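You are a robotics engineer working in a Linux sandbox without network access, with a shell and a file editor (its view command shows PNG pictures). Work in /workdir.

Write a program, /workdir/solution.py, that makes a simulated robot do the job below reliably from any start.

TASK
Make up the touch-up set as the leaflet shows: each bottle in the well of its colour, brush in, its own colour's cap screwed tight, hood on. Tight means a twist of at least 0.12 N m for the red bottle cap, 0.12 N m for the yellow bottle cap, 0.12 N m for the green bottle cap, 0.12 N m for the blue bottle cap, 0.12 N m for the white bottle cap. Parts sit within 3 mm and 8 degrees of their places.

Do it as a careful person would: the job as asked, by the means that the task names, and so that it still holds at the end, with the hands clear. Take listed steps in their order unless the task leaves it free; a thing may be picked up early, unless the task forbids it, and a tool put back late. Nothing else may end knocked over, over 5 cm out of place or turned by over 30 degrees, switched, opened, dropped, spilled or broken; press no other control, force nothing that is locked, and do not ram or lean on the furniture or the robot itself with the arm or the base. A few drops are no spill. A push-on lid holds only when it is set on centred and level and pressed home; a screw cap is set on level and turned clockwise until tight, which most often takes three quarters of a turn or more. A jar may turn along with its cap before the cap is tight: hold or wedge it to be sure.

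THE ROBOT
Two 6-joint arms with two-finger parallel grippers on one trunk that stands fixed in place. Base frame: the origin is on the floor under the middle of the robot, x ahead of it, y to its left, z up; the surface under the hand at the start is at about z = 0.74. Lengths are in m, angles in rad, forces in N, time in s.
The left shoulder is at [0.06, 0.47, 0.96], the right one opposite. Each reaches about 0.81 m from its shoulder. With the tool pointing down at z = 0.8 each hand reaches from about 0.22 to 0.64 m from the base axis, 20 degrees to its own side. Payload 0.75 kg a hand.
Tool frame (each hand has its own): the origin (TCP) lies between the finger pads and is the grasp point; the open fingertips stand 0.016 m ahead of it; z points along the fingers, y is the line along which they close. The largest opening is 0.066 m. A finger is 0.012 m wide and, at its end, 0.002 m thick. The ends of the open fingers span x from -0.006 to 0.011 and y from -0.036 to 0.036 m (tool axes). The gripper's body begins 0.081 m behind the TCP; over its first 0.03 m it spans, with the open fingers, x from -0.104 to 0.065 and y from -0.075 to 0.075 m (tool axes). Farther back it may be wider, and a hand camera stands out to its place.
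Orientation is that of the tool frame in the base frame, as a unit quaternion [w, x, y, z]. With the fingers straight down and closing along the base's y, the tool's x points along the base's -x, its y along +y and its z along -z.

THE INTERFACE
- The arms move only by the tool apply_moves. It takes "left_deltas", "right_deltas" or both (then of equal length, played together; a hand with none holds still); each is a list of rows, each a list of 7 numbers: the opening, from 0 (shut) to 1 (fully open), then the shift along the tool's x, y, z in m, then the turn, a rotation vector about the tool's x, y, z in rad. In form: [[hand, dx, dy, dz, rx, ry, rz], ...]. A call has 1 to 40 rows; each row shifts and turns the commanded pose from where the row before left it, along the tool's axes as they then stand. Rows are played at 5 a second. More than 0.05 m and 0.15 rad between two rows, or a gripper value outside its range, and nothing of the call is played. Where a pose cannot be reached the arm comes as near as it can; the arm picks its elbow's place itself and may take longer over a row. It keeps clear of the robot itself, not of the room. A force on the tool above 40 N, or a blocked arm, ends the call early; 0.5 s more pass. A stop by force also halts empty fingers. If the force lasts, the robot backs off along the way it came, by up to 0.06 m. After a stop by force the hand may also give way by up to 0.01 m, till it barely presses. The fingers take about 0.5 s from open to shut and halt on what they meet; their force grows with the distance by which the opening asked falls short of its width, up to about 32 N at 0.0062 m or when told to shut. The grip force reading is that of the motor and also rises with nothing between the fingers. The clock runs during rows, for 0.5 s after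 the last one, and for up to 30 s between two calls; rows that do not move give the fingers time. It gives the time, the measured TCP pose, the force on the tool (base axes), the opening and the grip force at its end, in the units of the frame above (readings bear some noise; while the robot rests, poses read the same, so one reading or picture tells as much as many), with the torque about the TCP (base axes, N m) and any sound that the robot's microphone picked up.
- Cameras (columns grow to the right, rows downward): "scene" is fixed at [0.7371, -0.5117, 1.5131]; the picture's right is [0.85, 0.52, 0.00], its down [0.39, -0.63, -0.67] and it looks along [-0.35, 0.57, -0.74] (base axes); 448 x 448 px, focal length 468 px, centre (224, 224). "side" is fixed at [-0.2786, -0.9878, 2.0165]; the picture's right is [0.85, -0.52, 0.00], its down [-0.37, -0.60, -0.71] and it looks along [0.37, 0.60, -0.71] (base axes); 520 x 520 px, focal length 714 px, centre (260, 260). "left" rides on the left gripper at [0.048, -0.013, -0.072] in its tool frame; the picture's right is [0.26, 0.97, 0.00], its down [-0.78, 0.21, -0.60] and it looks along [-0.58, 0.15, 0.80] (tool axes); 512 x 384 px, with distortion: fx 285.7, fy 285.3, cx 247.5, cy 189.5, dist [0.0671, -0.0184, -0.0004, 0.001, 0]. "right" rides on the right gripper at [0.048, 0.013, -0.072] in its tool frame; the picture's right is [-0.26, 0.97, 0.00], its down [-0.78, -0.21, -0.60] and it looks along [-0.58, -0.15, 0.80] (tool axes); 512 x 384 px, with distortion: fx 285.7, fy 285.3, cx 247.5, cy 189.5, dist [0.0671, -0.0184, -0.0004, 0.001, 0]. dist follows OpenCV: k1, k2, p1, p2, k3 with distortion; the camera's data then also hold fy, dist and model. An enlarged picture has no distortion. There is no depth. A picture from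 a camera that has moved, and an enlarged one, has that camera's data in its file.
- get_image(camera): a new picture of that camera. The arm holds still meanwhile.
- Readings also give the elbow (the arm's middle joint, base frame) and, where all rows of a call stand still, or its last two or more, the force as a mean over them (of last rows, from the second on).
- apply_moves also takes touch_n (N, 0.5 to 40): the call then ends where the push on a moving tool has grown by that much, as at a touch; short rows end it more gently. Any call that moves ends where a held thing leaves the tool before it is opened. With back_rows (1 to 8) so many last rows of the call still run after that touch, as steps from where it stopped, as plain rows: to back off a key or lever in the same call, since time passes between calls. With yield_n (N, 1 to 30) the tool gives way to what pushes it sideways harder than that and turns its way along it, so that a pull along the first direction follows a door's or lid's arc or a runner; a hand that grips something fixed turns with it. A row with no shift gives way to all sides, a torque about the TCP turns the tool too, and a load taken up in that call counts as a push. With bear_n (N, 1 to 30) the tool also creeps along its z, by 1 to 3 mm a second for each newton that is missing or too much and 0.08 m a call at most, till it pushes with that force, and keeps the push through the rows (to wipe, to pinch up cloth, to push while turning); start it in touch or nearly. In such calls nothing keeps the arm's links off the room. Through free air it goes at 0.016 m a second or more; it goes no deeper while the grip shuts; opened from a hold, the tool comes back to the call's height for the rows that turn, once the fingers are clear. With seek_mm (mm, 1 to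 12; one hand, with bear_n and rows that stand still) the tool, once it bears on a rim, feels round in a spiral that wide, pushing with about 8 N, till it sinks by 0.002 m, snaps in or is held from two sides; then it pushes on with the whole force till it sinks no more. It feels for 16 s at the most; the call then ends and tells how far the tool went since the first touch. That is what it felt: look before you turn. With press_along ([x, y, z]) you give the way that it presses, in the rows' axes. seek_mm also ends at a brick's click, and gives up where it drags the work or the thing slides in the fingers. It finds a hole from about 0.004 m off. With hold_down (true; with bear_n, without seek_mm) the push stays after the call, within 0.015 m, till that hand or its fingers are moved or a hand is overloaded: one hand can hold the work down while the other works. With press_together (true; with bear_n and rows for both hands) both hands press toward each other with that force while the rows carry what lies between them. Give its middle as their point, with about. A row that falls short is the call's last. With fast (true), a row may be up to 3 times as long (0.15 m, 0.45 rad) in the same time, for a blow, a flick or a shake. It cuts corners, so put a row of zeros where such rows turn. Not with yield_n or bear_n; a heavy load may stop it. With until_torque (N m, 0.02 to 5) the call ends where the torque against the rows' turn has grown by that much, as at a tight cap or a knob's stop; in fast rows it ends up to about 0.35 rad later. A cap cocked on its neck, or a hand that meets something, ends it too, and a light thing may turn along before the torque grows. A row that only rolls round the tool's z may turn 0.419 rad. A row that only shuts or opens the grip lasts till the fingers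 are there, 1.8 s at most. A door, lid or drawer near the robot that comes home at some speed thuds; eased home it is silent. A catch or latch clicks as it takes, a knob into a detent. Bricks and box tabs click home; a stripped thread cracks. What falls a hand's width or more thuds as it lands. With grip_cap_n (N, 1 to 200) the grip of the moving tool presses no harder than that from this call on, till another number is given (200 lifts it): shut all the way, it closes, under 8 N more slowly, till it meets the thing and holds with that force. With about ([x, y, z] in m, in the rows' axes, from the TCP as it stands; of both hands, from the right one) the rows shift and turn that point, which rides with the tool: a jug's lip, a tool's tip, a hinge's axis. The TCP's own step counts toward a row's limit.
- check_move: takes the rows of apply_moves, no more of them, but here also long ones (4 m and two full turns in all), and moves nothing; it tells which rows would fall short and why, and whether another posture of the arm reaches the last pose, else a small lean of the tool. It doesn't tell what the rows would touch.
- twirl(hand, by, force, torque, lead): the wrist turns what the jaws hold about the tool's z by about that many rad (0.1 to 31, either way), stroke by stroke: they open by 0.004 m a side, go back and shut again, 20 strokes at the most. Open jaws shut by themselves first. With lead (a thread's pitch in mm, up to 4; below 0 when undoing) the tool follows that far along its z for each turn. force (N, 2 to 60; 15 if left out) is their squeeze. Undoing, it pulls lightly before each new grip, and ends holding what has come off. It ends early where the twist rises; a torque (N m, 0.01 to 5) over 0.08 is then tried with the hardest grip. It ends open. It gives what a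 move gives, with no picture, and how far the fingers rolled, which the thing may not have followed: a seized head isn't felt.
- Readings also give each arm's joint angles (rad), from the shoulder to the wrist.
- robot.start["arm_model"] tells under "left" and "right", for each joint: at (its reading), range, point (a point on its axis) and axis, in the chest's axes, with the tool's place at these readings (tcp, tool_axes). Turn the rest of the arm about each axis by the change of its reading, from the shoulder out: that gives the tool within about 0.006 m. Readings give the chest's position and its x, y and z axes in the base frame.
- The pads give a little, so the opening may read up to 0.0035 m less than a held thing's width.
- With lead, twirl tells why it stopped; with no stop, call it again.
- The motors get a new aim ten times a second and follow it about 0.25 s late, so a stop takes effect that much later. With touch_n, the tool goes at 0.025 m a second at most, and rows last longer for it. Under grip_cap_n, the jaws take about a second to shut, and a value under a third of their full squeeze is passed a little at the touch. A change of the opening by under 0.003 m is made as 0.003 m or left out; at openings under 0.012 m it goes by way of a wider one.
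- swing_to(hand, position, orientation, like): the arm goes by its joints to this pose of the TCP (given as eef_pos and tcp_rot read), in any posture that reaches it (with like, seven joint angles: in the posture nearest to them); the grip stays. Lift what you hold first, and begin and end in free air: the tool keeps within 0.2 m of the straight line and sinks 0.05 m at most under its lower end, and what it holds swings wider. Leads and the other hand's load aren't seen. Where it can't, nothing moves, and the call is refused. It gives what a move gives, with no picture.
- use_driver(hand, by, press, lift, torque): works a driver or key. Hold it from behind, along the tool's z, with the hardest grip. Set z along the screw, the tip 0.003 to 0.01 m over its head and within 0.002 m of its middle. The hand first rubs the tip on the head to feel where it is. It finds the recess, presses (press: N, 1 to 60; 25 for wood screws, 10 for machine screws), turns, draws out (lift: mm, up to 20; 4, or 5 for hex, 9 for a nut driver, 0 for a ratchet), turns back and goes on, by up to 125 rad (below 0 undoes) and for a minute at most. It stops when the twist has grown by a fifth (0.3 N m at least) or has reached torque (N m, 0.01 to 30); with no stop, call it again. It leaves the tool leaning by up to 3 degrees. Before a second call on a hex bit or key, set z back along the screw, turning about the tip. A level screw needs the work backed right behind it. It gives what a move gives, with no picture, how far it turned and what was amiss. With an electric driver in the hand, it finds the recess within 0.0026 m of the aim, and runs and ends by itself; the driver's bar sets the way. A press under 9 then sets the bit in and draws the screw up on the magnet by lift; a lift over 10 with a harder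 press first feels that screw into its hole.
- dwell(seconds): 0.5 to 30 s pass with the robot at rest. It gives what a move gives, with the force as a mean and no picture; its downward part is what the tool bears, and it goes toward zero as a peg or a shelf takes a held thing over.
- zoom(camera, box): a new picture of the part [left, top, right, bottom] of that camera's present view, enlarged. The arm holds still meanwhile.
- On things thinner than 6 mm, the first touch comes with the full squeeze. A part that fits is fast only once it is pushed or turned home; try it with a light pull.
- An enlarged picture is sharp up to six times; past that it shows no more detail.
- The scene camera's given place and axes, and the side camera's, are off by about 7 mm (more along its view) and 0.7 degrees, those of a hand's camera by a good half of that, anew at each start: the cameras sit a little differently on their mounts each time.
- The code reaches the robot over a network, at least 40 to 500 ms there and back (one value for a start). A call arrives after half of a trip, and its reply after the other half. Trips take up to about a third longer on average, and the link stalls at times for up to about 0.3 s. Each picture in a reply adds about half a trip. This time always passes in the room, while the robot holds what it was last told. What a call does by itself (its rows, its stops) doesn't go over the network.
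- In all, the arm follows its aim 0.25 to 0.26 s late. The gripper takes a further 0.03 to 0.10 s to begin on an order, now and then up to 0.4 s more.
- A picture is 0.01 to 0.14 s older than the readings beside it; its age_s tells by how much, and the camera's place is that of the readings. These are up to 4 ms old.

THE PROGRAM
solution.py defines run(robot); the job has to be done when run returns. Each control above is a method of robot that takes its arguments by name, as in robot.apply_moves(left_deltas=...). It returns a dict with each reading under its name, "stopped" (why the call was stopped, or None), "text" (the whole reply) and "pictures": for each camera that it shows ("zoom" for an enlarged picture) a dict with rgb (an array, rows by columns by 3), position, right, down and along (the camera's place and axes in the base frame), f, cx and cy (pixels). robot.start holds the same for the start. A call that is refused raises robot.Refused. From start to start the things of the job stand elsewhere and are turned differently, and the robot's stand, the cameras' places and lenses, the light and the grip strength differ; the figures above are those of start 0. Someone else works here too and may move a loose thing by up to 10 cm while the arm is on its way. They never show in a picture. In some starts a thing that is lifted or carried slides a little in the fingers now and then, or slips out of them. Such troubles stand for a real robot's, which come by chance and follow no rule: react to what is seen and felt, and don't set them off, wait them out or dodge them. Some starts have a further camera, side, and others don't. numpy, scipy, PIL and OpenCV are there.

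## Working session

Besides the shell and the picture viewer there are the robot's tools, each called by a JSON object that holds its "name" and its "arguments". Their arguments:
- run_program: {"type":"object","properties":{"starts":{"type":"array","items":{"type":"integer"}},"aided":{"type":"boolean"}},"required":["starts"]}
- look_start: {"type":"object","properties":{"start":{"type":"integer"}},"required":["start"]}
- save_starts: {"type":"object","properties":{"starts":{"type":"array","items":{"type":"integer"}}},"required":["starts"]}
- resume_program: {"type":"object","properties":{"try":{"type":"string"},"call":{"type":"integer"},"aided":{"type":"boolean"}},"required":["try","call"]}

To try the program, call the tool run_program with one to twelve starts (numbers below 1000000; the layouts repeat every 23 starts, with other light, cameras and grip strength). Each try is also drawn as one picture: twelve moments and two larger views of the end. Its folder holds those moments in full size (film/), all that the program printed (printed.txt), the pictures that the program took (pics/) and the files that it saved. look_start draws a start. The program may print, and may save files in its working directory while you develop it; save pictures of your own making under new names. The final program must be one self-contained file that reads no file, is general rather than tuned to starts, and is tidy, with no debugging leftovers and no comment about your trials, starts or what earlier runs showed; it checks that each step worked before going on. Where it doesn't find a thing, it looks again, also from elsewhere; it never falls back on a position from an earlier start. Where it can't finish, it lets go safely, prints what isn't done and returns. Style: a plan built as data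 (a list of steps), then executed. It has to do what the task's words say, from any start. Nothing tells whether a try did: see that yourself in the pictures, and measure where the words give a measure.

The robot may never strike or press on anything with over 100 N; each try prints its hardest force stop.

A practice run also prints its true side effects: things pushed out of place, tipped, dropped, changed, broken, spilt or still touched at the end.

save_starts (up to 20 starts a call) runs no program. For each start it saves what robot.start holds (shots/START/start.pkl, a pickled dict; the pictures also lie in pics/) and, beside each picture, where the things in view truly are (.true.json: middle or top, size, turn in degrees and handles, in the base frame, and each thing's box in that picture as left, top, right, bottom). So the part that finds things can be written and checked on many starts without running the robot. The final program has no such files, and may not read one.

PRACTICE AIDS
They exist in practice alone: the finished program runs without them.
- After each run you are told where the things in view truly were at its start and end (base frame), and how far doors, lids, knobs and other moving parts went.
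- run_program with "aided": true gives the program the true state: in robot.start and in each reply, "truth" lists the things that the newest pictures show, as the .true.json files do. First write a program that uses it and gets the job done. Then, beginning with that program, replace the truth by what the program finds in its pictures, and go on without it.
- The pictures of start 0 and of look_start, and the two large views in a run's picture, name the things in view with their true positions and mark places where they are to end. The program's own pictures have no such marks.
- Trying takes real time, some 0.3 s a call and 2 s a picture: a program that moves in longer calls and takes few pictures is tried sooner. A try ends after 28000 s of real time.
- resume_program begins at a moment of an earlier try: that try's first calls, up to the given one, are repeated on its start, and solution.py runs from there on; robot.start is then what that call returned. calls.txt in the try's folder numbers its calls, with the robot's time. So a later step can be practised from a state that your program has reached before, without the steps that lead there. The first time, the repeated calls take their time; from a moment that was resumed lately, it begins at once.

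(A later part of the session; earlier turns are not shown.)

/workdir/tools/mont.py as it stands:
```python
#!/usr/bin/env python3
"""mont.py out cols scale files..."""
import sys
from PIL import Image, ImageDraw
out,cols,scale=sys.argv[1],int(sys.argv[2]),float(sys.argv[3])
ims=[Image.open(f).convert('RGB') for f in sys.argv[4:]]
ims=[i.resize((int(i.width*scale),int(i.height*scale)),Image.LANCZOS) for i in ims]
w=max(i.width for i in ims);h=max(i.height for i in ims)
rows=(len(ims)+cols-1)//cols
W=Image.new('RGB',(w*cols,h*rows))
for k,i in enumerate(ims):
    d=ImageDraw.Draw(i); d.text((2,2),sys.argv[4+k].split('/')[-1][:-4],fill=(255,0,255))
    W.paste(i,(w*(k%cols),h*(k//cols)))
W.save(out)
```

```bash
cd /workdir && python3 tools/mont.py /tmp/m.png 3 0.8 runs/038_start276/tr/0100.jpg runs/038_start276/tr/0101.jpg runs/038_start276/tr/0202.jpg; cat /tmp/p2.py; cat tools/offline.py; cat tools/both.sh
```

```text
import sys; sys.path.insert(0,'/workdir/tools')
from recs import *
out=[]; sol.TRACE=lambda tag,v=None,i=(),t='': out.append(t)
def found(s):
    w,true,hand,fixed,zooms=setup(s); w.unexplored=[]; w.things=[Thing(*a) for a in pickle.load(open(f'/tmp/found{s}.pkl','rb'))]
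    for t in w.things:
        if t.kind=='bottle':
            tt=[o for o in true if o.name==t.name][0]
            if t.axis[2]>.5: t.pose=max(t.pose@YAWS[::6],key=lambda p:p[:3,1]@tt.pose[:3,1])
        if t.kind=='cap' and t.axis[2]<-.5: t.pose=t.pose@spin(X*np.pi)
    return w
if __name__=='__main__':
  for s in map(int,sys.argv[1:]):
    w=found(s); line=[]; t0=time.time()
    for kind in ('bottle','brush','cap','hood'):
        for k in (2,1,3,0,4)[:1 if kind=='hood' else 5]:
            c=COLOURS[k]; goal=seat_of(w,kind,c)
            t=[t for t in w.things if t.kind==kind and t.home is None and (kind in('brush','hood') or t.colour==c)][0]; out.clear()
            try: leg=plan_leg(w,t,goal); o=out[-1].split(); cost=float(o[len(t.name.split())]); n=out[-1].count('|')+1; line.append((f'{n}' if cost<18*n else f'{n}({cost:.0f})')+'u'*bool(leg.last and leg.tool(leg.end)[2,0]<-.4))
            except Trouble as e: line.append(f'!!{t.name}{(carry(inv(w.tray),t.at)/MM).round()}')
            t.pose=goal; t.home=c
            if kind=='cap':
                try: a,g=plan_strokes(w,t); line[-1]+=f'/{len(g)}'
                except Trouble: line[-1]+='/!!'
        line.append('|')
    print(s,f'L{s%23} {time.time()-t0:.0f}s',' '.join(line))
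# offline world from saved shots (truth), for planner checks
import pickle,json,glob,sys,time,os
sys.path.insert(0,'/workdir')
import sol; from sol import *
np.set_printoptions(precision=3,suppress=True,linewidth=200)
OFF={}
def tpose(t): return frame(Rotation.from_euler('ZX',[t['yaw'],t['tilt']],degrees=True).as_matrix(),t['centre'])
def truth(n):
    out=[]
    for s in (n%23,n%23+23):
      for f in sorted(glob.glob(f'/workdir/shots/{s}/pics/*.true.json')):
        d=json.load(open(f)); L=d if isinstance(d,list) else [v for v in d.values() if isinstance(v,list)][0]
        for t in L:
            n_=t['name']; kind='bottle' if 'touch-up bottle' in n_ else 'cap' if 'bottle cap' in n_ else 'brush' if 'brush insert' in n_ else 'hood' if 'hood' in n_ else None
            if kind is None: continue
            P=tpose(t)
            if kind=='hood': P=P@spin(Z*np.pi/2)
            col=n_.split()[0] if kind in('bottle','cap') else 'dark' if kind=='hood' else 'white'
            if not any(o.kind==kind and (length(o.at-P[:3,3])<.012 or kind!='brush' and o.colour==col) for o in out): out.append(Thing(kind,col,P))
    return out
class Fake:
    def __init__(s,n): s.start=pickle.load(open(f'/workdir/shots/{n}/start.pkl','rb'))
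def tray_of(n):
    h=[t for t in truth(n) if t.kind=='hood'][0]
    if n%23==15: return shift((.535,.13,TRAY_Z))
    if n%23 in (4,19): h.pose=shift((0,-.05,0))@h.pose
    return shift((.485+.05*round((h.at[0]-.57)/.05),.03+.05*round((h.at[1]-.03)/.05),TRAY_Z))
def world(n):
    w=World(Fake(n)); w.things=truth(n); w.calibration.tray=tray_of(n); return w
#!/bin/bash
# both.sh script a b : run script on starts a..b in two processes
export OMP_NUM_THREADS=1 OPENBLAS_NUM_THREADS=1
python3 $1 $(seq $2 2 $3) > /tmp/a.txt 2>&1 & python3 $1 $(seq $(($2+1)) 2 $3) > /tmp/b.txt 2>&1; wait; cat /tmp/a.txt /tmp/b.txt | sort -s -n -k1,1 | cut -c1-330
```

View /tmp/m.png

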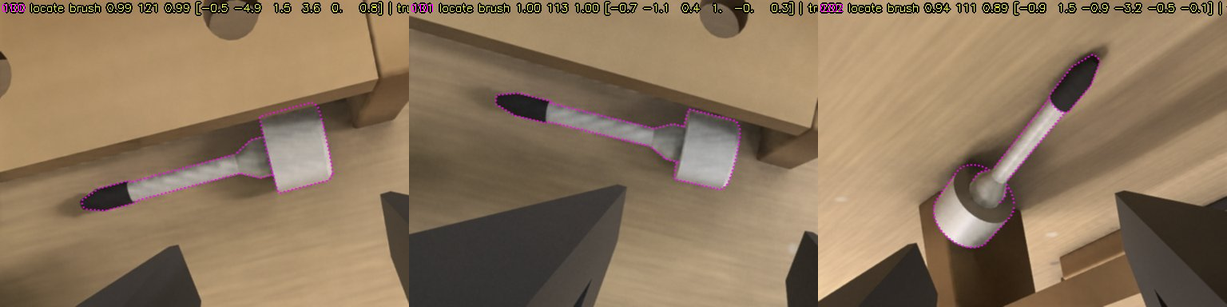

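```bash
cd /workdir; ls; wc -l src/*.py; cat src/90_job.py
```

```text
__pycache__
pics
runs
shots
sol.py
solution.py
src
start0
tools
view
    21 src/00_head.py
   135 src/10_geometry.py
   106 src/20_shapes.py
   259 src/30_vision.py
   204 src/40_arm.py
    76 src/50_calibration.py
   249 src/60_world.py
   238 src/62_finding.py
    56 src/63_marks.py
   106 src/65_survey.py
   212 src/70_plan.py
   189 src/80_hands.py
   293 src/90_job.py
  2144 total
# ---------------------------------------------------------------- the steps of the job

SEATS = {'bottle': 10, 'brush': 23.2, 'cap': 42, 'hood': 31}        # heights of the middles over the tray's top, mm
LET_GO = {'bottle': 0, 'brush': 0.002, 'cap': 0.005, 'hood': 0}     # how far over its seat each kind is let go
MOUTHS = {'bottle': 0.0185, 'brush': 0.040, 'cap': 0.017, 'hood': 0.075}    # and the height over that at which it enters
FEELERS = np.array([(0, 0, 0), (0, 0, 0), (0, 2, 0), (0, -2, 0), (2, 0, 0), (-2, 0, 0), (3, 3, 0), (-3, -3, 0), (3, -3, 0), (-3, 3, 0)]) * MM
# The hood's way down: its height (mm), how far the low wall stands out from the tray (mm), and its tip (degrees).
HOOD_WAY = [(36, 2, 6), (25, 3.5, 11), (14, 3.5, 11), (14, -5, 11), (11, -5, 0), (-1.5, 0, 0)]
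THREAD_PITCH = 2.4 * MM
PRESS = -0.5 * Z


def seat_of(world, kind, well):
    """Where a thing belongs. A bottle's label, on its -y side, faces the robot."""
    y = 0 if kind == 'hood' else (COLOURS.index(well) - 2) * WELL_PITCH
    seat = world.tray @ frame(turn(Z * -np.pi / 2 * (kind == 'bottle')), np.array([0, y, SEATS[kind]]) * MM)
    if kind in ('brush', 'cap'):
        seat[:2, 3] = carry(world.at_well('bottle', well).pose, 0.028 * Z)[:2]
    return seat


def take_bearings(world, arm, well, end):
    """Look at the held thing and at what it goes onto. Returns the pose in which to let it go."""
    kind = arm.held.kind
    sight_load(world, arm)
    world.calibration.settle()
    world.sight_tray(world.look(arm))
    if kind in ('brush', 'cap'):
        bottle = world.at_well('bottle', well)
        locate(world, bottle, [look_at(world, arm, bottle)], 2)
    return frame(end[:3, :3], seat_of(world, kind, well)[:3, 3] + Z * LET_GO[kind])


def steer(arm, pose, **options):
    """Bring the held thing to a pose. Returns by how much it is off."""
    arm.slide(pose @ inv(arm.held.in_hand), 0.008, **options)
    miss = (arm.pose @ arm.held.in_hand)[:3, 3] - pose[:3, 3]
    TRACE('steer', None, (), f'z {(pose[2, 3] - TRAY_Z) / MM - SEATS[arm.held.kind]:.0f} miss {(miss / MM).round(1)} F {arm.force}')
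    return miss


def lower(world, arm, well, end, play=0.0045):
    """Lower the held thing straight down to within `play` of its place, which is returned.
    Where it lands on a rim, it is lifted and tried again a little to one side."""
    thing, trim = arm.held, 0 * Z
    mouth = MOUTHS[thing.kind]
    for feeler in FEELERS:
        goal = take_bearings(world, arm, well, end)
        trim -= 0.4 * (steer(arm, shift(trim + feeler + Z * (mouth + 0.005)) @ goal) + trim) * (1, 1, 0)
        for height, allowed in ((mouth - 0.008, 0.0045), (-0.0015, play)):
            short = steer(arm, shift(trim + feeler + Z * height) @ goal, force=PRESS)[2]
            if short > allowed + 0.003 * (arm.force[2] < 6):
                break
        else:
            return goal
        steer(arm, shift(trim + feeler + Z * (max(height + short, mouth) + 0.02)) @ goal)
    raise Trouble(f'the {thing.name} would not go in')


def lower_cap(world, arm, well, end):
    """Lower a cap over the brush; where it then rides on the neck's rim, circle it in. It is not lifted, as it may have caught."""
    goal, cap = lower(world, arm, well, end, 0.011), arm.held
    spiral = [shift(level(0.9 * k) * 0.004 * (1 - k / 22) - 0.001 * Z) @ goal @ inv(cap.in_hand) for k in range(23)]
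    for _ in range(3):
        TRACE('cap', None, (), ((arm.pose @ cap.in_hand)[:3, 3] - goal[:3, 3]).round(4) / MM)
        if (arm.pose @ cap.in_hand)[2, 3] > goal[2, 3] + 0.0022 and (stopped := arm.follow(arm.joints_at(spiral), force=PRESS)):
            raise Trouble(f'the {arm.side} arm stopped: {stopped}')


def lower_hood(world, arm, well, end):
    """Tip the hood, let one long wall down beside the tray, draw it against the tray, level the hood and set it down."""
    hood = arm.held

    def way(goal, side):
        seat = frame(world.tray[:3, :3], goal[:3, 3])
        return [seat @ shift(np.array([side * out, 0, height]) * MM) @ spin(Y * side * tip * DEG, np.array([side * 26, 0, -49.5]) * MM)
                @ inv(seat) @ goal for height, out, tip in HOOD_WAY]

    for feeler in FEELERS[:4]:
        goal = take_bearings(world, arm, well, end)
        steer(arm, raised(goal, 0.04))
        sight_load(world, arm)
        sides = sorted((way(shift(feeler) @ goal, side) for side in (1, -1)), key=lambda poses: posture_cost(arm, poses[2] @ inv(hood.in_hand)))
        first, second, *between, last = sides[0]
        steer(arm, first)
        trim = -0.6 * steer(arm, second)
        for pose in between:
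            steer(arm, shift(trim) @ pose)
        if steer(arm, shift(trim * (1, 1, 0)) @ last, force=PRESS)[2] < 0.0115:
            return
        steer(arm, raised(goal, 0.045))
    raise Trouble('the hood would not go on')


def is_seated(world, thing, well, views):
    """Whether the views show a thing at rest in its seat, or a cap on its way there."""
    seat, bottle = seat_of(world, thing.kind, well), world.at_well('bottle', well)
    if not views or thing.kind == 'brush' and any(mouth_shows(view, bottle.pose, [], 27.8, 7.5) > 1 for view in views):
        return False
    for height in (LET_GO['cap'], 0) if thing.kind == 'cap' else (0,):
        thing.pose = raised(seat, height)
        seen = locate(world, thing, views, 3, *(8, 9) * (thing.kind == 'hood'))
        if seen and length(gap(raised(seat, height), thing.pose)[:3] * (0.6, 0.6, 1)) < 3.5 * MM:
            return True
    return False


def bring(world, thing, well, set_in=lower):
    """Fetch a thing, set it into its seat, let go and look whether it is there."""
    seat = seat_of(world, thing.kind, well)
    make_way(world, thing, seat)
    arm, end = fetch(world, thing, raised(seat, LET_GO[thing.kind]))
    world.travel(arm, raised(end, MOUTHS[thing.kind] + 0.025) @ inv(thing.in_hand))
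    set_in(world, arm, well, end)
    release(world, arm)
    plain = thing.kind != 'hood' and is_seated(world, thing, well, [look_at(world, arm, thing)])
    if not plain and not is_seated(world, thing, well, world.close_views(carry(end, CORES[thing.kind] * MM * Z), 45)):
        raise Trouble(f'the {thing.name} is not in its place')
    thing.home = well


def the(world, kind, colour):
    for thing in world.things:
        if (thing.kind, thing.colour) == (kind, colour):
            return thing
    raise Trouble(f'found no {colour} {kind}')


def seat_bottle(world, well):
    bottle = the(world, 'bottle', well)
    for _ in range(4):
        if not bottle.home or bottle.pose[0, 1] < 0.9:
            bring(world, bottle, well)
        if not bottle.oriented:
            orient(world, bottle, [])
        if bottle.pose[0, 1] > 0.9:
            return
    raise Trouble(f'the label of the {bottle.name} is not at the front')


def seat_brush(world, well):
    if not world.at_well('brush', well):
        brushes, seat = [thing for thing in world.loose() if thing.kind == 'brush'], seat_of(world, 'brush', well)
        if not brushes:
            raise Trouble('found no brush')
        bring(world, min(brushes, key=lambda brush: effort(world, brush, seat)), well)


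def stroke(world, arm, cap, grips, torque=5.0, first=0):
    """Take hold of a cap at the grip `first`, turn it back to the beginning of the grips and then through them, following its thread,
    till the twist has grown by `torque`; then let go. Returns the clockwise angle gained, and whether the twist ended the stroke."""
    arm.grip(0)
    if abs(arm.width - CAP_WIDTH + 0.0015) > 0.002:
        raise Trouble(f'lost the grip on the {cap.name}')
    way, before = np.sign(wrap(heading(grips[0][:3, 1]) - heading(grips[1][:3, 1]))), heading(arm.pose[:3, 1])
    lead = np.array([shift(Z * way * THREAD_PITCH * (first - k) * STROKE_STEP / (2 * np.pi)) for k in range(len(grips))])
    path = arm.joints_at(lead @ cap.pose @ grips)
    arm.follow(path[:first][::-1], force=PRESS)
    stopped = arm.follow(path[1:], force=PRESS, until_torque=torque)
    angle = wrap(before - heading(arm.pose[:3, 1]) - 2 * way) + 2 * way
    TRACE('stroke', None, (), f'{angle / DEG:.0f} of {(len(grips) - 1) * 7.5} from {first} {stopped and stopped[:40]} w {arm.width / MM:.1f} T {arm.torque} F {arm.force} h {(cap.at[2] - TRAY_Z) / MM - 42:.1f}')
    arm.grip(CAP_WIDTH + 2 * SPARE)
    cap.pose = raised(cap.pose, max(-THREAD_PITCH * angle / (2 * np.pi), seat_of(world, 'cap', cap.home)[2, 3] - cap.at[2]))
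    return angle, stopped is not None and 'torque' in stopped


def wind(world, arm, cap, grips):
    """Turn a cap, stroke by stroke, till its twist stops the hand three times running. It may bind short of its seat:
    so after the first stop it is eased and tightened afresh, and after the second it is tried harder.
    A cap that binds while it still stands high is once turned back a whole stroke."""
    def regrip(now, then):
        arm.follow(arm.joints_at(cap.pose @ grips[np.linspace(now, then, abs(now - then) + 1).round().astype(int)]))

    turned, stops, stalls, first, turned_back = 0.0, 0, 0, 0, False
    while turned < 9 * np.pi:
        angle, twisted = stroke(world, arm, cap, grips[:first + 7] if stops else grips, 0.2 if stops > 1 else 0.14, first)
        stalled, now = twisted and angle < 30 * DEG, int(np.clip(first + angle / STROKE_STEP, 1, len(grips))) - 1
        turned, stops, stalls = turned + max(angle, 2 * STROKE_STEP), twisted * (stops + 1), stalls + stalled
        if not (stalled and (stops > 2 or stalls > 4)):
            first = min(6, len(grips) - 3) if stops == 1 else 0
            regrip(now, first)
        elif turned_back or cap.at[2] < seat_of(world, 'cap', cap.home)[2, 3] + 0.003:
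            return
        else:
            regrip(now, len(grips) - 1)
            stroke(world, arm, cap, grips[::-1])
            stops, stalls, first, turned_back = 0, 0, 0, True
    raise Trouble(f'the {cap.name} would not tighten')


def screw_cap(world, well):
    cap = the(world, 'cap', well)
    if not cap.home:
        bring(world, cap, well, lower_cap)
    arm, grips = plan_strokes(world, cap)
    world.use(arm)
    arm.opening = CAP_WIDTH + 2 * SPARE
    world.travel(arm, cap.pose @ grips[0] @ BACK_OFF)
    locate(world, cap, [look_at(world, arm, cap)], 3)
    TRACE('strokes', None, (), f'{arm.side} {len(grips)} tilt {np.arccos(-grips[0][2, 2]) / DEG:.0f}')
    arm.slide(cap.pose @ grips[0])
    wind(world, arm, cap, grips)
    arm.slide(arm.pose @ BACK_OFF)


def seat_hood(world, well):
    hood = the(world, 'hood', 'dark')
    if not hood.home:
        bring(world, hood, well, lower_hood)


def inspect(world, well):
    """Look what stands at a well, or over the tray, and put the world's list right."""
    kinds = ('hood',) if well == 'tray' else ('bottle', 'cap', 'brush')
    views = world.close_views(carry(seat_of(world, kinds[0], well), Z * 0.03), 55)
    for kind in kinds:
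        if kind == 'brush' and world.at_well('cap', well):
            break
        thing = world.at_well(kind, well) or Thing(kind, {'hood': 'dark', 'brush': 'white'}.get(kind, well), np.eye(4), home=well)
        world.things = [other for other in world.things if other is not thing]
        if (kind == kinds[0] or world.at_well('bottle', well)) and is_seated(world, thing, well, views):
            world.things.append(thing)
        elif kind == 'hood' and locate(world, thing, views, 8, 8, 9):       # it rides on the tray
            world.things.append(replace(thing, home=None))


def recover(world, well):
    """After a step has gone wrong: empty the hands and see afresh where everything is."""
    for arm in world.arms.values():
        free_hand(world, arm)
    world.things, world.unexplored = [thing for thing in world.things if thing.home], [ALL_THINGS]
    inspect(world, well)
    survey(world)


# ---------------------------------------------------------------- the plan

@dataclass(frozen=True)
class Step:
    stage: int                  # as the leaflet orders them
    words: str
    action: object
    kind: str
    well: str


WELLS = ('green', 'blue', 'yellow', 'white', 'red')     # from the middle outward
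PLAN = [*(Step(1, f'{well} bottle into its well', seat_bottle, 'bottle', well) for well in WELLS),
        *(Step(2, f'a brush into the {well} bottle', seat_brush, 'brush', well) for well in WELLS),
        *(Step(3, f'{well} cap screwed tight', screw_cap, 'cap', well) for well in WELLS),
        Step(4, 'hood on', seat_hood, 'hood', 'tray')]
TRIES = 5


def next_step(done, failures):
    """The step to take now: of the earliest stage, the one that has failed least, if all that goes under it is done."""
    ready = [step for step in PLAN if step not in done and failures[step] < TRIES
             and all(other in done for other in PLAN if other.stage < step.stage and step.well in (other.well, 'tray'))]
    return min(ready, key=lambda step: (step.stage, failures[step]), default=None)


def carry_out(world, done):
    setbacks, failures = (Trouble, world.robot.Refused), collections.Counter()
    while step := next_step(done, failures):
        TRACE('step', None, (), step.words)
        try:
            step.action(world, step.well)
            done.add(step)
        except setbacks as setback:
            print(f'{step.words}: {setback}')
            TRACE('TROUBLE', None, (), f'{step.words}: {setback}')
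            failures[step] += 1
            for _ in range(3):
                with contextlib.suppress(*setbacks):
                    recover(world, step.well)
                    break
            done -= {other for other in done if not world.at_well(other.kind, other.well)}


def run(robot):
    world, done = World(robot), set()
    try:
        set_up(world)
        survey(world)
        carry_out(world, done)
    except (Trouble, robot.Refused) as setback:
        print(f'Had to stop: {setback}')
    for arm in world.arms.values():
        with contextlib.suppress(Trouble, robot.Refused):
            free_hand(world, arm)
            world.park(arm)
    left = [step.words for step in PLAN if step not in done]
    print('Not done: ' + '; '.join(left) if left else 'All done.')
```

```bash
cd /workdir; cat src/80_hands.py
```

```text
# ---------------------------------------------------------------- picking up and putting down

def locate(world, thing, views, reach=7, tries=2, rise=1):
    """Fit a thing at rest to the views, within about `reach` mm beside and `rise` mm over or under where it was.
    Returns whether it is there."""
    rocks, core = thing.kind == 'brush' and abs(thing.axis[2]) < 0.9, CORES[thing.kind]
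    spread = spread_about(thing.pose, core, (reach, reach, rise), (3 if rocks or rise > 1 else 0.7, 3 if rocks else 0.7, reach * 1.5))
    guesses = [spin(unit(np.cross(thing.axis, Z)) * rock * DEG, carry(thing.pose, core * MM * Z)) @ thing.pose for rock in (0, 8, -8)[:1 + 2 * rocks]]
    solids = world.solids(thing, opaque=True) + world.loads()
    fits = [fit_well(thing.shape, guess, views, spread, solids, tries) for guess in guesses]
    fit = max(fits, key=lambda fit: fit.support + fit.hold + 0.04 * (fit is fits[0]))
    TRACE('locate', views[-1], [(thing.shape, fit.pose)], f'{thing.name} {fit.support:.2f} {fit.count} {fit.hold:.2f} {(gap(thing.pose, fit.pose) / (MM, MM, MM, DEG, DEG, DEG)).round(1)}')
    good = fit.support > 0.55 and fit.count > 20 and (rise == 1 or fit.hold > 0.52)
    if good:
        thing.pose = fit.pose
    return good


def look_at(world, arm, thing, room=1.5):
    return world.look(arm, carry(thing.pose if thing.in_hand is None else arm.pose @ thing.in_hand, SKINS[thing.kind] * room))


def sight_load(world, arm):
    """See how the held thing sits in the fingers; it may have slid there."""
    thing = arm.held
    view = look_at(world, arm, thing)
    guess, pad, lever = view.tool @ thing.in_hand, carry(view.tool, PAD), np.eye(6)
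    lever[:3, 3:] = np.cross(pad - guess[:3, 3], np.eye(3)).T
    shape, fits = SHAPES[thing.kind]('shaded') if thing.colour == 'white' else thing.shape, []
    for slid, turned in ((2, 5), (5, 15)):
        spread = lever @ spread_of((slid, 0.4, slid), (1, turned, 1), view.tool[:3, :3]) @ lever.T
        if thing.kind == 'hood':
            spread = spread_of((1, 1, 2 * slid), (0.3, 0.3, 2))
        fits.append(fit_well(shape, guess, [view], spread, tries=1 + 4 * len(fits)))
        if fits[0].support > 0.7:
            break
    fit = fits[-1] if fits[-1].support > fits[0].support + 0.1 else fits[0]
    if thing.kind == 'hood':                    # its handle doesn't show how far off it is: take the least slide that looks the same
        ray, slide = view.tool[:3, :3] @ ((PAD - arm.mount[:3, 3]) * (1, 0, 1)), gap(guess, fit.pose)[:3]
        weights = ray * (9, 9, 1)
        slide -= ray * (weights @ slide) / (weights @ ray)
        fit.pose = shift(slide * (length(slide) > 4 * MM)) @ guess
    TRACE('load', view, [(shape, fit.pose)], f'{thing.name} {fit.support:.2f} {fit.count} {len(fits)} {(gap(thing.in_hand, inv(view.tool) @ fit.pose) / (MM, MM, MM, DEG, DEG, DEG)).round(1)}')
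    if fit.support > 0.5 and fit.count > 15:
        thing.in_hand = inv(view.tool) @ fit.pose


def roomy_opening(world, arm, tool, thing, width):
    """The opening that keeps the fingers clearest of both a thing and its neighbours."""
    spares = SPARE + np.array([0, 1, 2, 4]) * MM
    solids = [solid for solid in world.solids(thing) if solid[0] not in (BOARD, TABLE)]
    room = [clearance(gripper_balls(width + 2 * spare, arm.mount), tool, solids)[0] for spare in spares]
    return min(width + 2 * spares[np.minimum(spares, room).argmax()], FULL_OPENING)


def hover(world, thing, leg):
    """Take the hand to just before its grip and look at the thing. Returns whether it lies as planned."""
    arm = leg.arm
    world.use(arm)
    thing.pose = leg.start
    arm.opening = min(leg.width + 0.018, FULL_OPENING)
    world.travel(arm, leg.tool(thing.pose) @ BACK_OFF)
    if thing.kind == 'hood':                    # once it is held, it veils the tray
        world.sight_tray(world.look(arm))
    if not locate(world, thing, [look_at(world, arm, thing)], tries=4):
        world.robot.dwell(seconds=1.5)
        seen = locate(world, thing, [look_at(world, arm, thing, 2.5)], 12, 10)
        if not seen and all(length(thing.at - point) > 0.005 for point in world.blind_spots):
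            world.blind_spots.append(thing.at)
            raise Trouble(f'the {thing.name} is not where it was')
    moved = gap(leg.tool(leg.start), leg.tool(thing.pose))
    return length(moved[:3]) < 0.005 and length(moved[3:]) < 9 * DEG


def take(world, thing, leg):
    """Put the fingers round a thing and shut them."""
    arm, goal = leg.arm, leg.tool(thing.pose)
    opening = arm.opening = roomy_opening(world, arm, goal, thing, leg.width)
    arm.slide(goal @ shift(-0.018 * Z))
    arm.slide(shift(0.4 * (carry(goal, -0.018 * Z) - arm.pose[:3, 3])) @ goal, 0.01)
    TRACE('at grip', None, (), (gap(arm.pose, goal) / (MM, MM, MM, DEG, DEG, DEG)).round(1))
    arm.grip(0)
    TRACE('take', None, (), f'{thing.name} width {arm.width / MM:.1f} of {leg.width / MM:.1f} open {opening / MM:.0f}')
    if not max(leg.width - leg.slack - 5 * MM, 0.8 * MM) < arm.width < leg.width - leg.slack + 3 * MM:
        arm.grip(opening)
        raise Trouble(f'missed the {thing.name}')
    in_hand = inv(arm.pose) @ thing.pose @ leg.skew
    middle = carry(in_hand @ leg.grip, PAD)
    squared = spin(swing((in_hand @ leg.grip)[:3, 1], Y), middle)
    arm.held, arm.held_width, thing.in_hand, thing.home = thing, arm.width, shift(-middle[1] * Y) @ squared @ in_hand, None


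def lift(world, arm):
    """Raise the held thing till it is clear, first drawing it out if it lies under the rack."""
    balls, start = world.balls(arm), arm.pose
    solids = [solid for solid in world.solids() if solid[0] not in (BOARD, TABLE)]

    def room(way, solids):
        poses = [shift(way * share + 0.003 * Z) @ start for share in (0.25, 0.6, 1)] + [shift(way + Z * z) @ start for z in (0.014, 0.027, 0.04)]
        return clearance(balls, poses, solids, 0.003).min() if np.isfinite(arm.joints_at(poses)).all() else -1

    way = 0 * Z
    if arm.held.kind != 'hood' and -1 < room(way, [(RACK_BAR, world.tray)]) < 0.003:
        ways = [way] + [level(bearing) * size for size in (0.012, 0.025, 0.045, 0.06) for bearing in np.arange(12) * np.pi / 6]
        way = max(ways, key=lambda way: room(way, solids) - 0.04 * length(way))
        TRACE('draw out', None, (), f'{(way / MM).round()} {room(way, solids) / MM:.1f}')
        arm.slide(shift(way + 0.004 * Z) @ start, 0.01)
    tops = [top for top in (shift(way + Z * z) @ start for z in (0.02, 0.04, 0.07, 0.1)) if np.isfinite(arm.joints_at(top)).all()]
    if tops:
        arm.slide(next((top for top in tops[1:] if clearance(balls[balls[:, 3] == 0], top, solids)[0] > 0), tops[-1]))


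def release(world, arm):
    """Open the fingers and draw them back."""
    thing = arm.held
    thing.pose = arm.pose @ thing.in_hand
    arm.held = thing.in_hand = None
    arm.grip(roomy_opening(world, arm, arm.pose, thing, arm.held_width + 1.5 * MM))
    arm.slide(arm.pose @ BACK_OFF)


def put_down(world, arm, pose):
    thing = arm.held
    world.travel(arm, raised(pose, 0.03) @ inv(thing.in_hand))
    sight_load(world, arm)
    goal = pose @ inv(thing.in_hand)
    arm.slide(raised(goal, 0.006))
    arm.slide(goal, 0.006, force=-0.5 * Z)
    TRACE('down', None, (), (gap(arm.pose, goal) / (MM, MM, MM, DEG, DEG, DEG)).round(1))
    release(world, arm)
    thing.pose = pose


def fetch(world, thing, goal=None):
    """Take a thing up in a grip that suits its goal. Returns the arm and the pose in which it is to arrive."""
    for _ in range(8):
        leg = best_leg(world, thing, goal)
        if hover(world, thing, leg):
            take(world, thing, leg)
            lift(world, leg.arm)
            if leg.last:
                return leg.arm, leg.end
            put_down(world, leg.arm, leg.end)
    raise Trouble(f'found no grip for the {thing.name}')


def effort(world, thing, goal=None):
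    try:
        return plan_leg(world, thing, goal).cost
    except Cornered:
        return np.inf


def effort_with(world, thing, other, pose):
    """How hard it would be to take a thing up if another stood in this pose."""
    pose, other.pose = other.pose, pose
    cost = effort(world, thing)
    other.pose = pose
    return cost


def make_way(world, thing, seat):
    """Set aside the loose things that corner this one, and those that it would corner from its seat."""
    others = sorted((other for other in world.loose() if other is not thing), key=lambda other: length(other.at - thing.at))
    for other in others:
        in_way = (length(other.at - thing.at) < 0.15 and (cost := effort(world, thing)) > GRAZING
                  and effort_with(world, thing, other, raised(other.pose, -1)) < cost - 20)
        walled_in = (other.kind != 'hood' and length(other.at - seat[:3, 3]) < 0.12
                     and effort_with(world, other, thing, seat) > effort(world, other) + 6)
        if in_way or walled_in:
            TRACE('set aside', None, (), f'{other.name} {in_way} {walled_in}')
            put_down(world, *fetch(world, other))


def free_hand(world, arm):
    """Put back what a hand holds, and draw its fingers out from among the things."""
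    if arm.held:
        arm.note(world.robot.dwell(seconds=0.6))
    if arm.held and arm.width > 0.4 * arm.held_width:
        with contextlib.suppress(Trouble):
            lift(world, arm)
            put_down(world, arm, arm.held.pose)
    if arm.held:
        arm.held.in_hand, arm.held = None, None
    if arm.opening == 0:
        arm.grip(arm.width + 2 * SPARE + 4 * MM)
    if arm.pose[2, 3] < TRAY_Z + 0.09:
        with contextlib.suppress(Trouble):
            arm.slide(arm.pose @ BACK_OFF)
```

```bash
cd /workdir; cat src/70_plan.py
```

```text
# ---------------------------------------------------------------- choosing grips and relays

@dataclass
class Hold:
    """A way to grip a thing, at any pitch of the hand about the line along which the fingers close."""
    height: float               # mm along the thing's axis
    depth: float                # mm by which the fingertips reach past that
    width: float                # mm
    yaw: float = 0              # degrees by which that line is turned about the axis
    endways: bool = False       # that line lies along the axis
    risk: float = 0             # cost as against the surest grip

    def grip(self, pitch, twist=0):
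        """The tool's pose in the thing's frame."""
        rot = turn(Z * (self.yaw * DEG + twist)) @ turn(X * self.endways * np.pi / 2) @ turn(Y * pitch) @ DOWN
        return frame(rot, Z * self.height * MM) @ shift(np.array([-3, 0, self.depth - 16]) * MM)


HOLDS = {'bottle': [Hold(9, 6, 30, yaw) for yaw in (0, 90, 180, 270)],
         'cap': [Hold(4, 5, 26), Hold(0, 4, 27, endways=True, risk=6)],
         'brush': [Hold(21, 4, 16), *(Hold(height, 5, 4, risk=8) for height in (2, -5, -12)), Hold(21, -3.6, 12, endways=True, risk=34),
                   Hold(0, 4, 54, endways=True, risk=30)],
         'hood': [*(Hold(41, 5, 50 + (skew != 0), yaw + skew, risk=abs(skew) / 2) for yaw in (0, 180) for skew in (0, 11, -11, 19, -19)),
                  *(Hold(41, 5, 14, yaw, risk=4) for yaw in (90, 270))]}
PAD = np.array([3, 0, 11]) * MM     # where things sit between the fingers
SPARE = 4 * MM                      # the least room beside each open finger
GRAZING = 60                        # the least cost of a grip in which a finger may graze something
BACK_OFF = shift(-0.045 * Z)
CAP_WIDTH, STROKE_STEP = 26 * MM, 7.5 * DEG


def grips_of(thing, holds, mount):
    """All tool poses in which the gripper clears the rest of a thing, each with the width gripped and its risk."""
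    found = []
    for hold in holds:
        grips = np.array([hold.grip(k * 7.5 * DEG) for k in range(-24, 24)])
        rest = [solid for solid in thing.solids(np.eye(4)) if solid[0].distance(Z * hold.height * MM) > 0]
        room = clearance(gripper_balls(hold.width * MM, mount), grips, rest)
        found += [(grip, hold.width * MM, hold.risk) for grip in grips[room > -0.0005]]
    return map(np.array, zip(*found))


def likenesses(kind, pose, rolls=(0,)):
    """The poses that can't be told from this one; of a lying round thing, those with y level or rolled by so many degrees."""
    if kind == 'bottle':
        return pose[None]
    if kind == 'hood':
        return pose @ YAWS[::12]
    if abs(pose[2, 2]) > 0.95:
        return pose @ YAWS
    return np.concatenate([pose @ spin(Z * (np.arctan2(pose[2, 1], pose[2, 0]) + roll * DEG)) @ YAWS[::12] for roll in rolls])


def posture_cost(arm, tools):
    """How awkward the arm is in each of these tool poses."""
    joints = arm.joints_at(tools)
    room = room_to_limits(joints)
    cost = 5 * (1 + tools[..., 2, 2]) + 15 * np.maximum(0.2 - room, 0) + 0.15 * abs(np.nan_to_num(joints[..., 5]))
    return np.where(room > 0.02, cost, np.inf)


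def crowding_cost(arm, tools, opening, solids):
    """How near the gripper comes to the solids in each of these tool poses, and on its way in and out."""
    balls = gripper_balls(opening, arm.mount)
    tips, rest = (np.vstack([some, some - (0, 0, 0.02, 0)]) for some in (balls[balls[:, 2] > 0.008], balls[balls[:, 2] <= 0.008]))
    rest = np.vstack([rest, balls[balls[:, 3] > 0] + (*BACK_OFF[:3, 3], 0)])
    near, far = clearance(tips, tools, solids, 0.008), clearance(rest, tools, solids, 0.012)
    cost = 3 * (1 - near / 0.008) ** 2 + 12 * (1 - far / 0.012) ** 2 + (far < 0.002) * (GRAZING - 8000 * far + 16)
    return np.where((near > -0.001) & (far > -0.0015), cost, np.inf)


def free_spots(world, thing):
    """Places on the board with room round them, spread over it."""
    border = 15 * (thing.kind == 'hood')
    grid = carry(world.tray, corners(np.arange(border - 172, 100 - border, 15), np.arange(border - 330, 331 - border, 15), (-30,)))
    standing = [solid for solid in world.solids(thing) if carry(solid[1], solid[0].points)[:, 2].max() > BOARD_Z + 0.004]
    room = clearance(np.array([(0, 0, 0.005, 0), (0, 0, 0.03, 0)]), [shift(point) for point in grid], standing, 0.06)
    spots = []
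    for k in np.argsort(0.03 * grid[:, 0] + 0.01 * abs(grid[:, 1]) - room):
        if room[k] > 0.032 and all(length(grid[k] - spot) > 0.055 for spot in spots):
            spots.append(grid[k])
    return spots


def relay_places(world, thing):
    """Ways to leave a thing on the board for a new grip, each with its likenesses."""
    heights = dict(STANCES[thing.kind])
    stances = [shift(Z * heights[0] * MM)] if 0 in heights else []
    if not stances or thing.axis[2] < 0.7:
        flat = frame(turn(Y * np.pi / 2), np.array([-HOLDS[thing.kind][0].height, 0, heights[90]]) * MM)
        stances += list(flat @ YAWS[::6]) if thing.kind == 'bottle' else [flat]
    kinds = []
    for stance in stances:
        alike = len(likenesses(thing.kind, stance))
        kinds += [likenesses(thing.kind, yaw @ stance) for yaw in (YAWS[:1] if alike == 24 else YAWS[::2])]
    return [shift(spot) @ poses for spot in free_spots(world, thing) for poses in kinds]


@dataclass
class Leg:
    """One carry of a thing in one grip."""
    arm: Arm
    grip: np.ndarray
    width: float
    start: np.ndarray
    end: np.ndarray
    last: bool
    cost: float                 # of this leg and those after it
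    skew: np.ndarray            # the turn that the fingers give the thing as they shut, in its own frame
    slack: float = 0            # by how much that makes it narrower than `width`

    def tool(self, pose):
        return pose @ self.skew @ self.grip


def plan_leg(world, thing, goal=None, holds=None):
    """The first leg of the easiest way to get a thing to its goal, if need be by way of relays on the board.
    With no goal, any free place on the board will do."""
    goals = [] if goal is None else [likenesses(thing.kind, goal)]
    places = [likenesses(thing.kind, thing.pose, (0, 13, -13))] + goals + relay_places(world, thing)
    numbers = np.arange(len(places))
    final = numbers == 1 if goals else numbers > 0
    poses, place = np.concatenate(places), np.repeat(numbers, [len(p) for p in places])
    firsts = np.searchsorted(place, numbers)
    arms, solids = list(world.arms.values()), world.solids(thing)
    grips, widths, risks = grips_of(thing, holds or HOLDS[thing.kind], arms[0].mount)
    upward = poses[:, 2, :3]
    rows, columns = np.nonzero((abs(upward @ grips[:, :3, 1].T) < 0.26) & (upward @ grips[:, :3, 2].T < -0.42))
    cost = np.full((len(poses), 2, len(grips)), np.inf, np.float32)
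    for a, arm in enumerate(arms):
        cost[rows, a, columns] = posture_cost(arm, poses[rows] @ grips[columns]) + risks[columns] / 2
    load = np.c_[SKINS[thing.kind], np.zeros(len(SKINS[thing.kind]))]
    checked = set()

    def check(p, a):
        """Add the costs of crowding at one place for one arm."""
        checked.add((p, a))
        rows, columns = np.nonzero(np.isfinite(cost[:, a]) & (place == p)[:, None])
        tools = poses[rows] @ grips[columns]
        extra = np.where(np.isfinite(posture_cost(arms[a], tools @ BACK_OFF) + posture_cost(arms[a], raised(tools, 0.03))), 0, np.inf)
        for width in np.unique(widths[columns]):
            same = widths[columns] == width
            extra[same] += crowding_cost(arms[a], tools[same], width + 2 * SPARE, solids)
        if 0 < p <= len(goals):                 # with its camera underneath, a hand doesn't see the seat
            extra += 8 * np.maximum(-tools[:, 2, 0] - 0.3, 0)
        if p > len(goals) and len(rows):
            room = clearance(load, [raised(poses[rows[0]], z) for z in (0.015, 0.03, 0.045)], solids, 0.015).min()
            extra += 600 * (0.015 - room) if room > 0.006 else np.inf
        cost[rows, a, columns] += extra

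    for p, a in itertools.product(range(1 + len(goals)), range(2)):
        check(p, a)
    while True:
        left = np.where(final, 0, np.inf)
        for _ in range(4):
            onward = cost + np.where(place == 0, np.inf, left[place])[:, None, None].astype(np.float32)
            total = cost + onward.min(0) + 10
            left = np.minimum(left, np.minimum.reduceat(total.min((1, 2)), firsts))
        if not np.isfinite(left[0]):
            raise Cornered
        legs, p = [], 0
        while not final[p]:
            k, a, g = np.unravel_index(total[place == p].argmin(), total[place == p].shape)
            legs.append((a, g, firsts[p] + k, onward[:, a, g].argmin()))
            p = place[legs[-1][3]]
        new = {(place[k], a) for a, _, *ends in legs for k in ends} - checked
        if not new:
            a, g, start, end = legs[0]
            TRACE('plan', None, (), f'{thing.name} {left[0]:.1f} ' + ' | '.join(f'{arms[a].side} w{widths[g] / MM:.0f} tilt{np.arccos(-(poses[s] @ grips[g])[2, 2]) / DEG:.0f}>{np.arccos(-(poses[e] @ grips[g])[2, 2]) / DEG:.0f} to {poses[e][:3, 3].round(3)}' for a, g, s, e in legs) + f' checks {len(checked)}')
            return Leg(arms[a], grips[g], widths[g], poses[start], poses[end], len(legs) == 1, left[0], np.eye(4))
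        for p, a in new:
            check(p, a)


def legs_askew(world, brush):
    """Legs to a relay in which the fingers come askew at a brush's stem, and turn it square as they shut."""
    for angle, height, way in itertools.product(np.array([25, 45, 60]) * DEG, (-3, -10), (1, -1)):
        turned = Thing(brush.kind, brush.colour, spin(Z * way * angle, carry(brush.pose, Z * height * MM)) @ brush.pose)
        with contextlib.suppress(Cornered):
            leg = plan_leg(world, turned, holds=[Hold(height, 5, 4 / np.cos(angle) + 8 * np.tan(angle), risk=15 * angle)])
            yield replace(leg, start=brush.pose, last=False, skew=inv(brush.pose) @ leg.start, slack=leg.width - 4 * MM)


def best_leg(world, thing, goal):
    legs = []
    with contextlib.suppress(Cornered):
        legs.append(plan_leg(world, thing, goal))
    if thing.kind == 'brush' and all(leg.cost > GRAZING for leg in legs):
        legs += legs_askew(world, thing)
    if not legs:
        raise Cornered(f'no grip gets the {thing.name} to its place')
    return min(legs, key=lambda leg: leg.cost)


def plan_strokes(world, cap):
    """The arm, and its grips from first to last, for the longest clockwise stroke on a cap that sits on its bottle."""
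    best, solids = (0, None, None), world.solids(cap)
    for arm, pitch in itertools.product(world.arms.values(), np.arange(-7, 8) * 7.5 * DEG):
        grips = np.array([HOLDS['cap'][0].grip(pitch, -k * STROKE_STEP) for k in range(48)])
        tools = cap.pose @ grips
        cost = posture_cost(arm, tools) + posture_cost(arm, tools @ BACK_OFF) * 0.01
        fit = np.isfinite(cost)
        if fit.any():
            cost[fit] += crowding_cost(arm, tools[fit], CAP_WIDTH + 2 * SPARE, solids)
        for first in np.flatnonzero(np.isfinite(cost)):
            span = np.arange(first, first + 28) % 48
            worth = np.arange(28) / (8 + np.arange(28)) / (10 + np.maximum.accumulate(cost[span]))
            if worth.max() > best[0]:
                best = worth.max(), arm, grips[span[:worth.argmax() + 1]]
    if best[1] is None:
        raise Trouble(f'no room to turn the {cap.name}')
    return best[1:]
```

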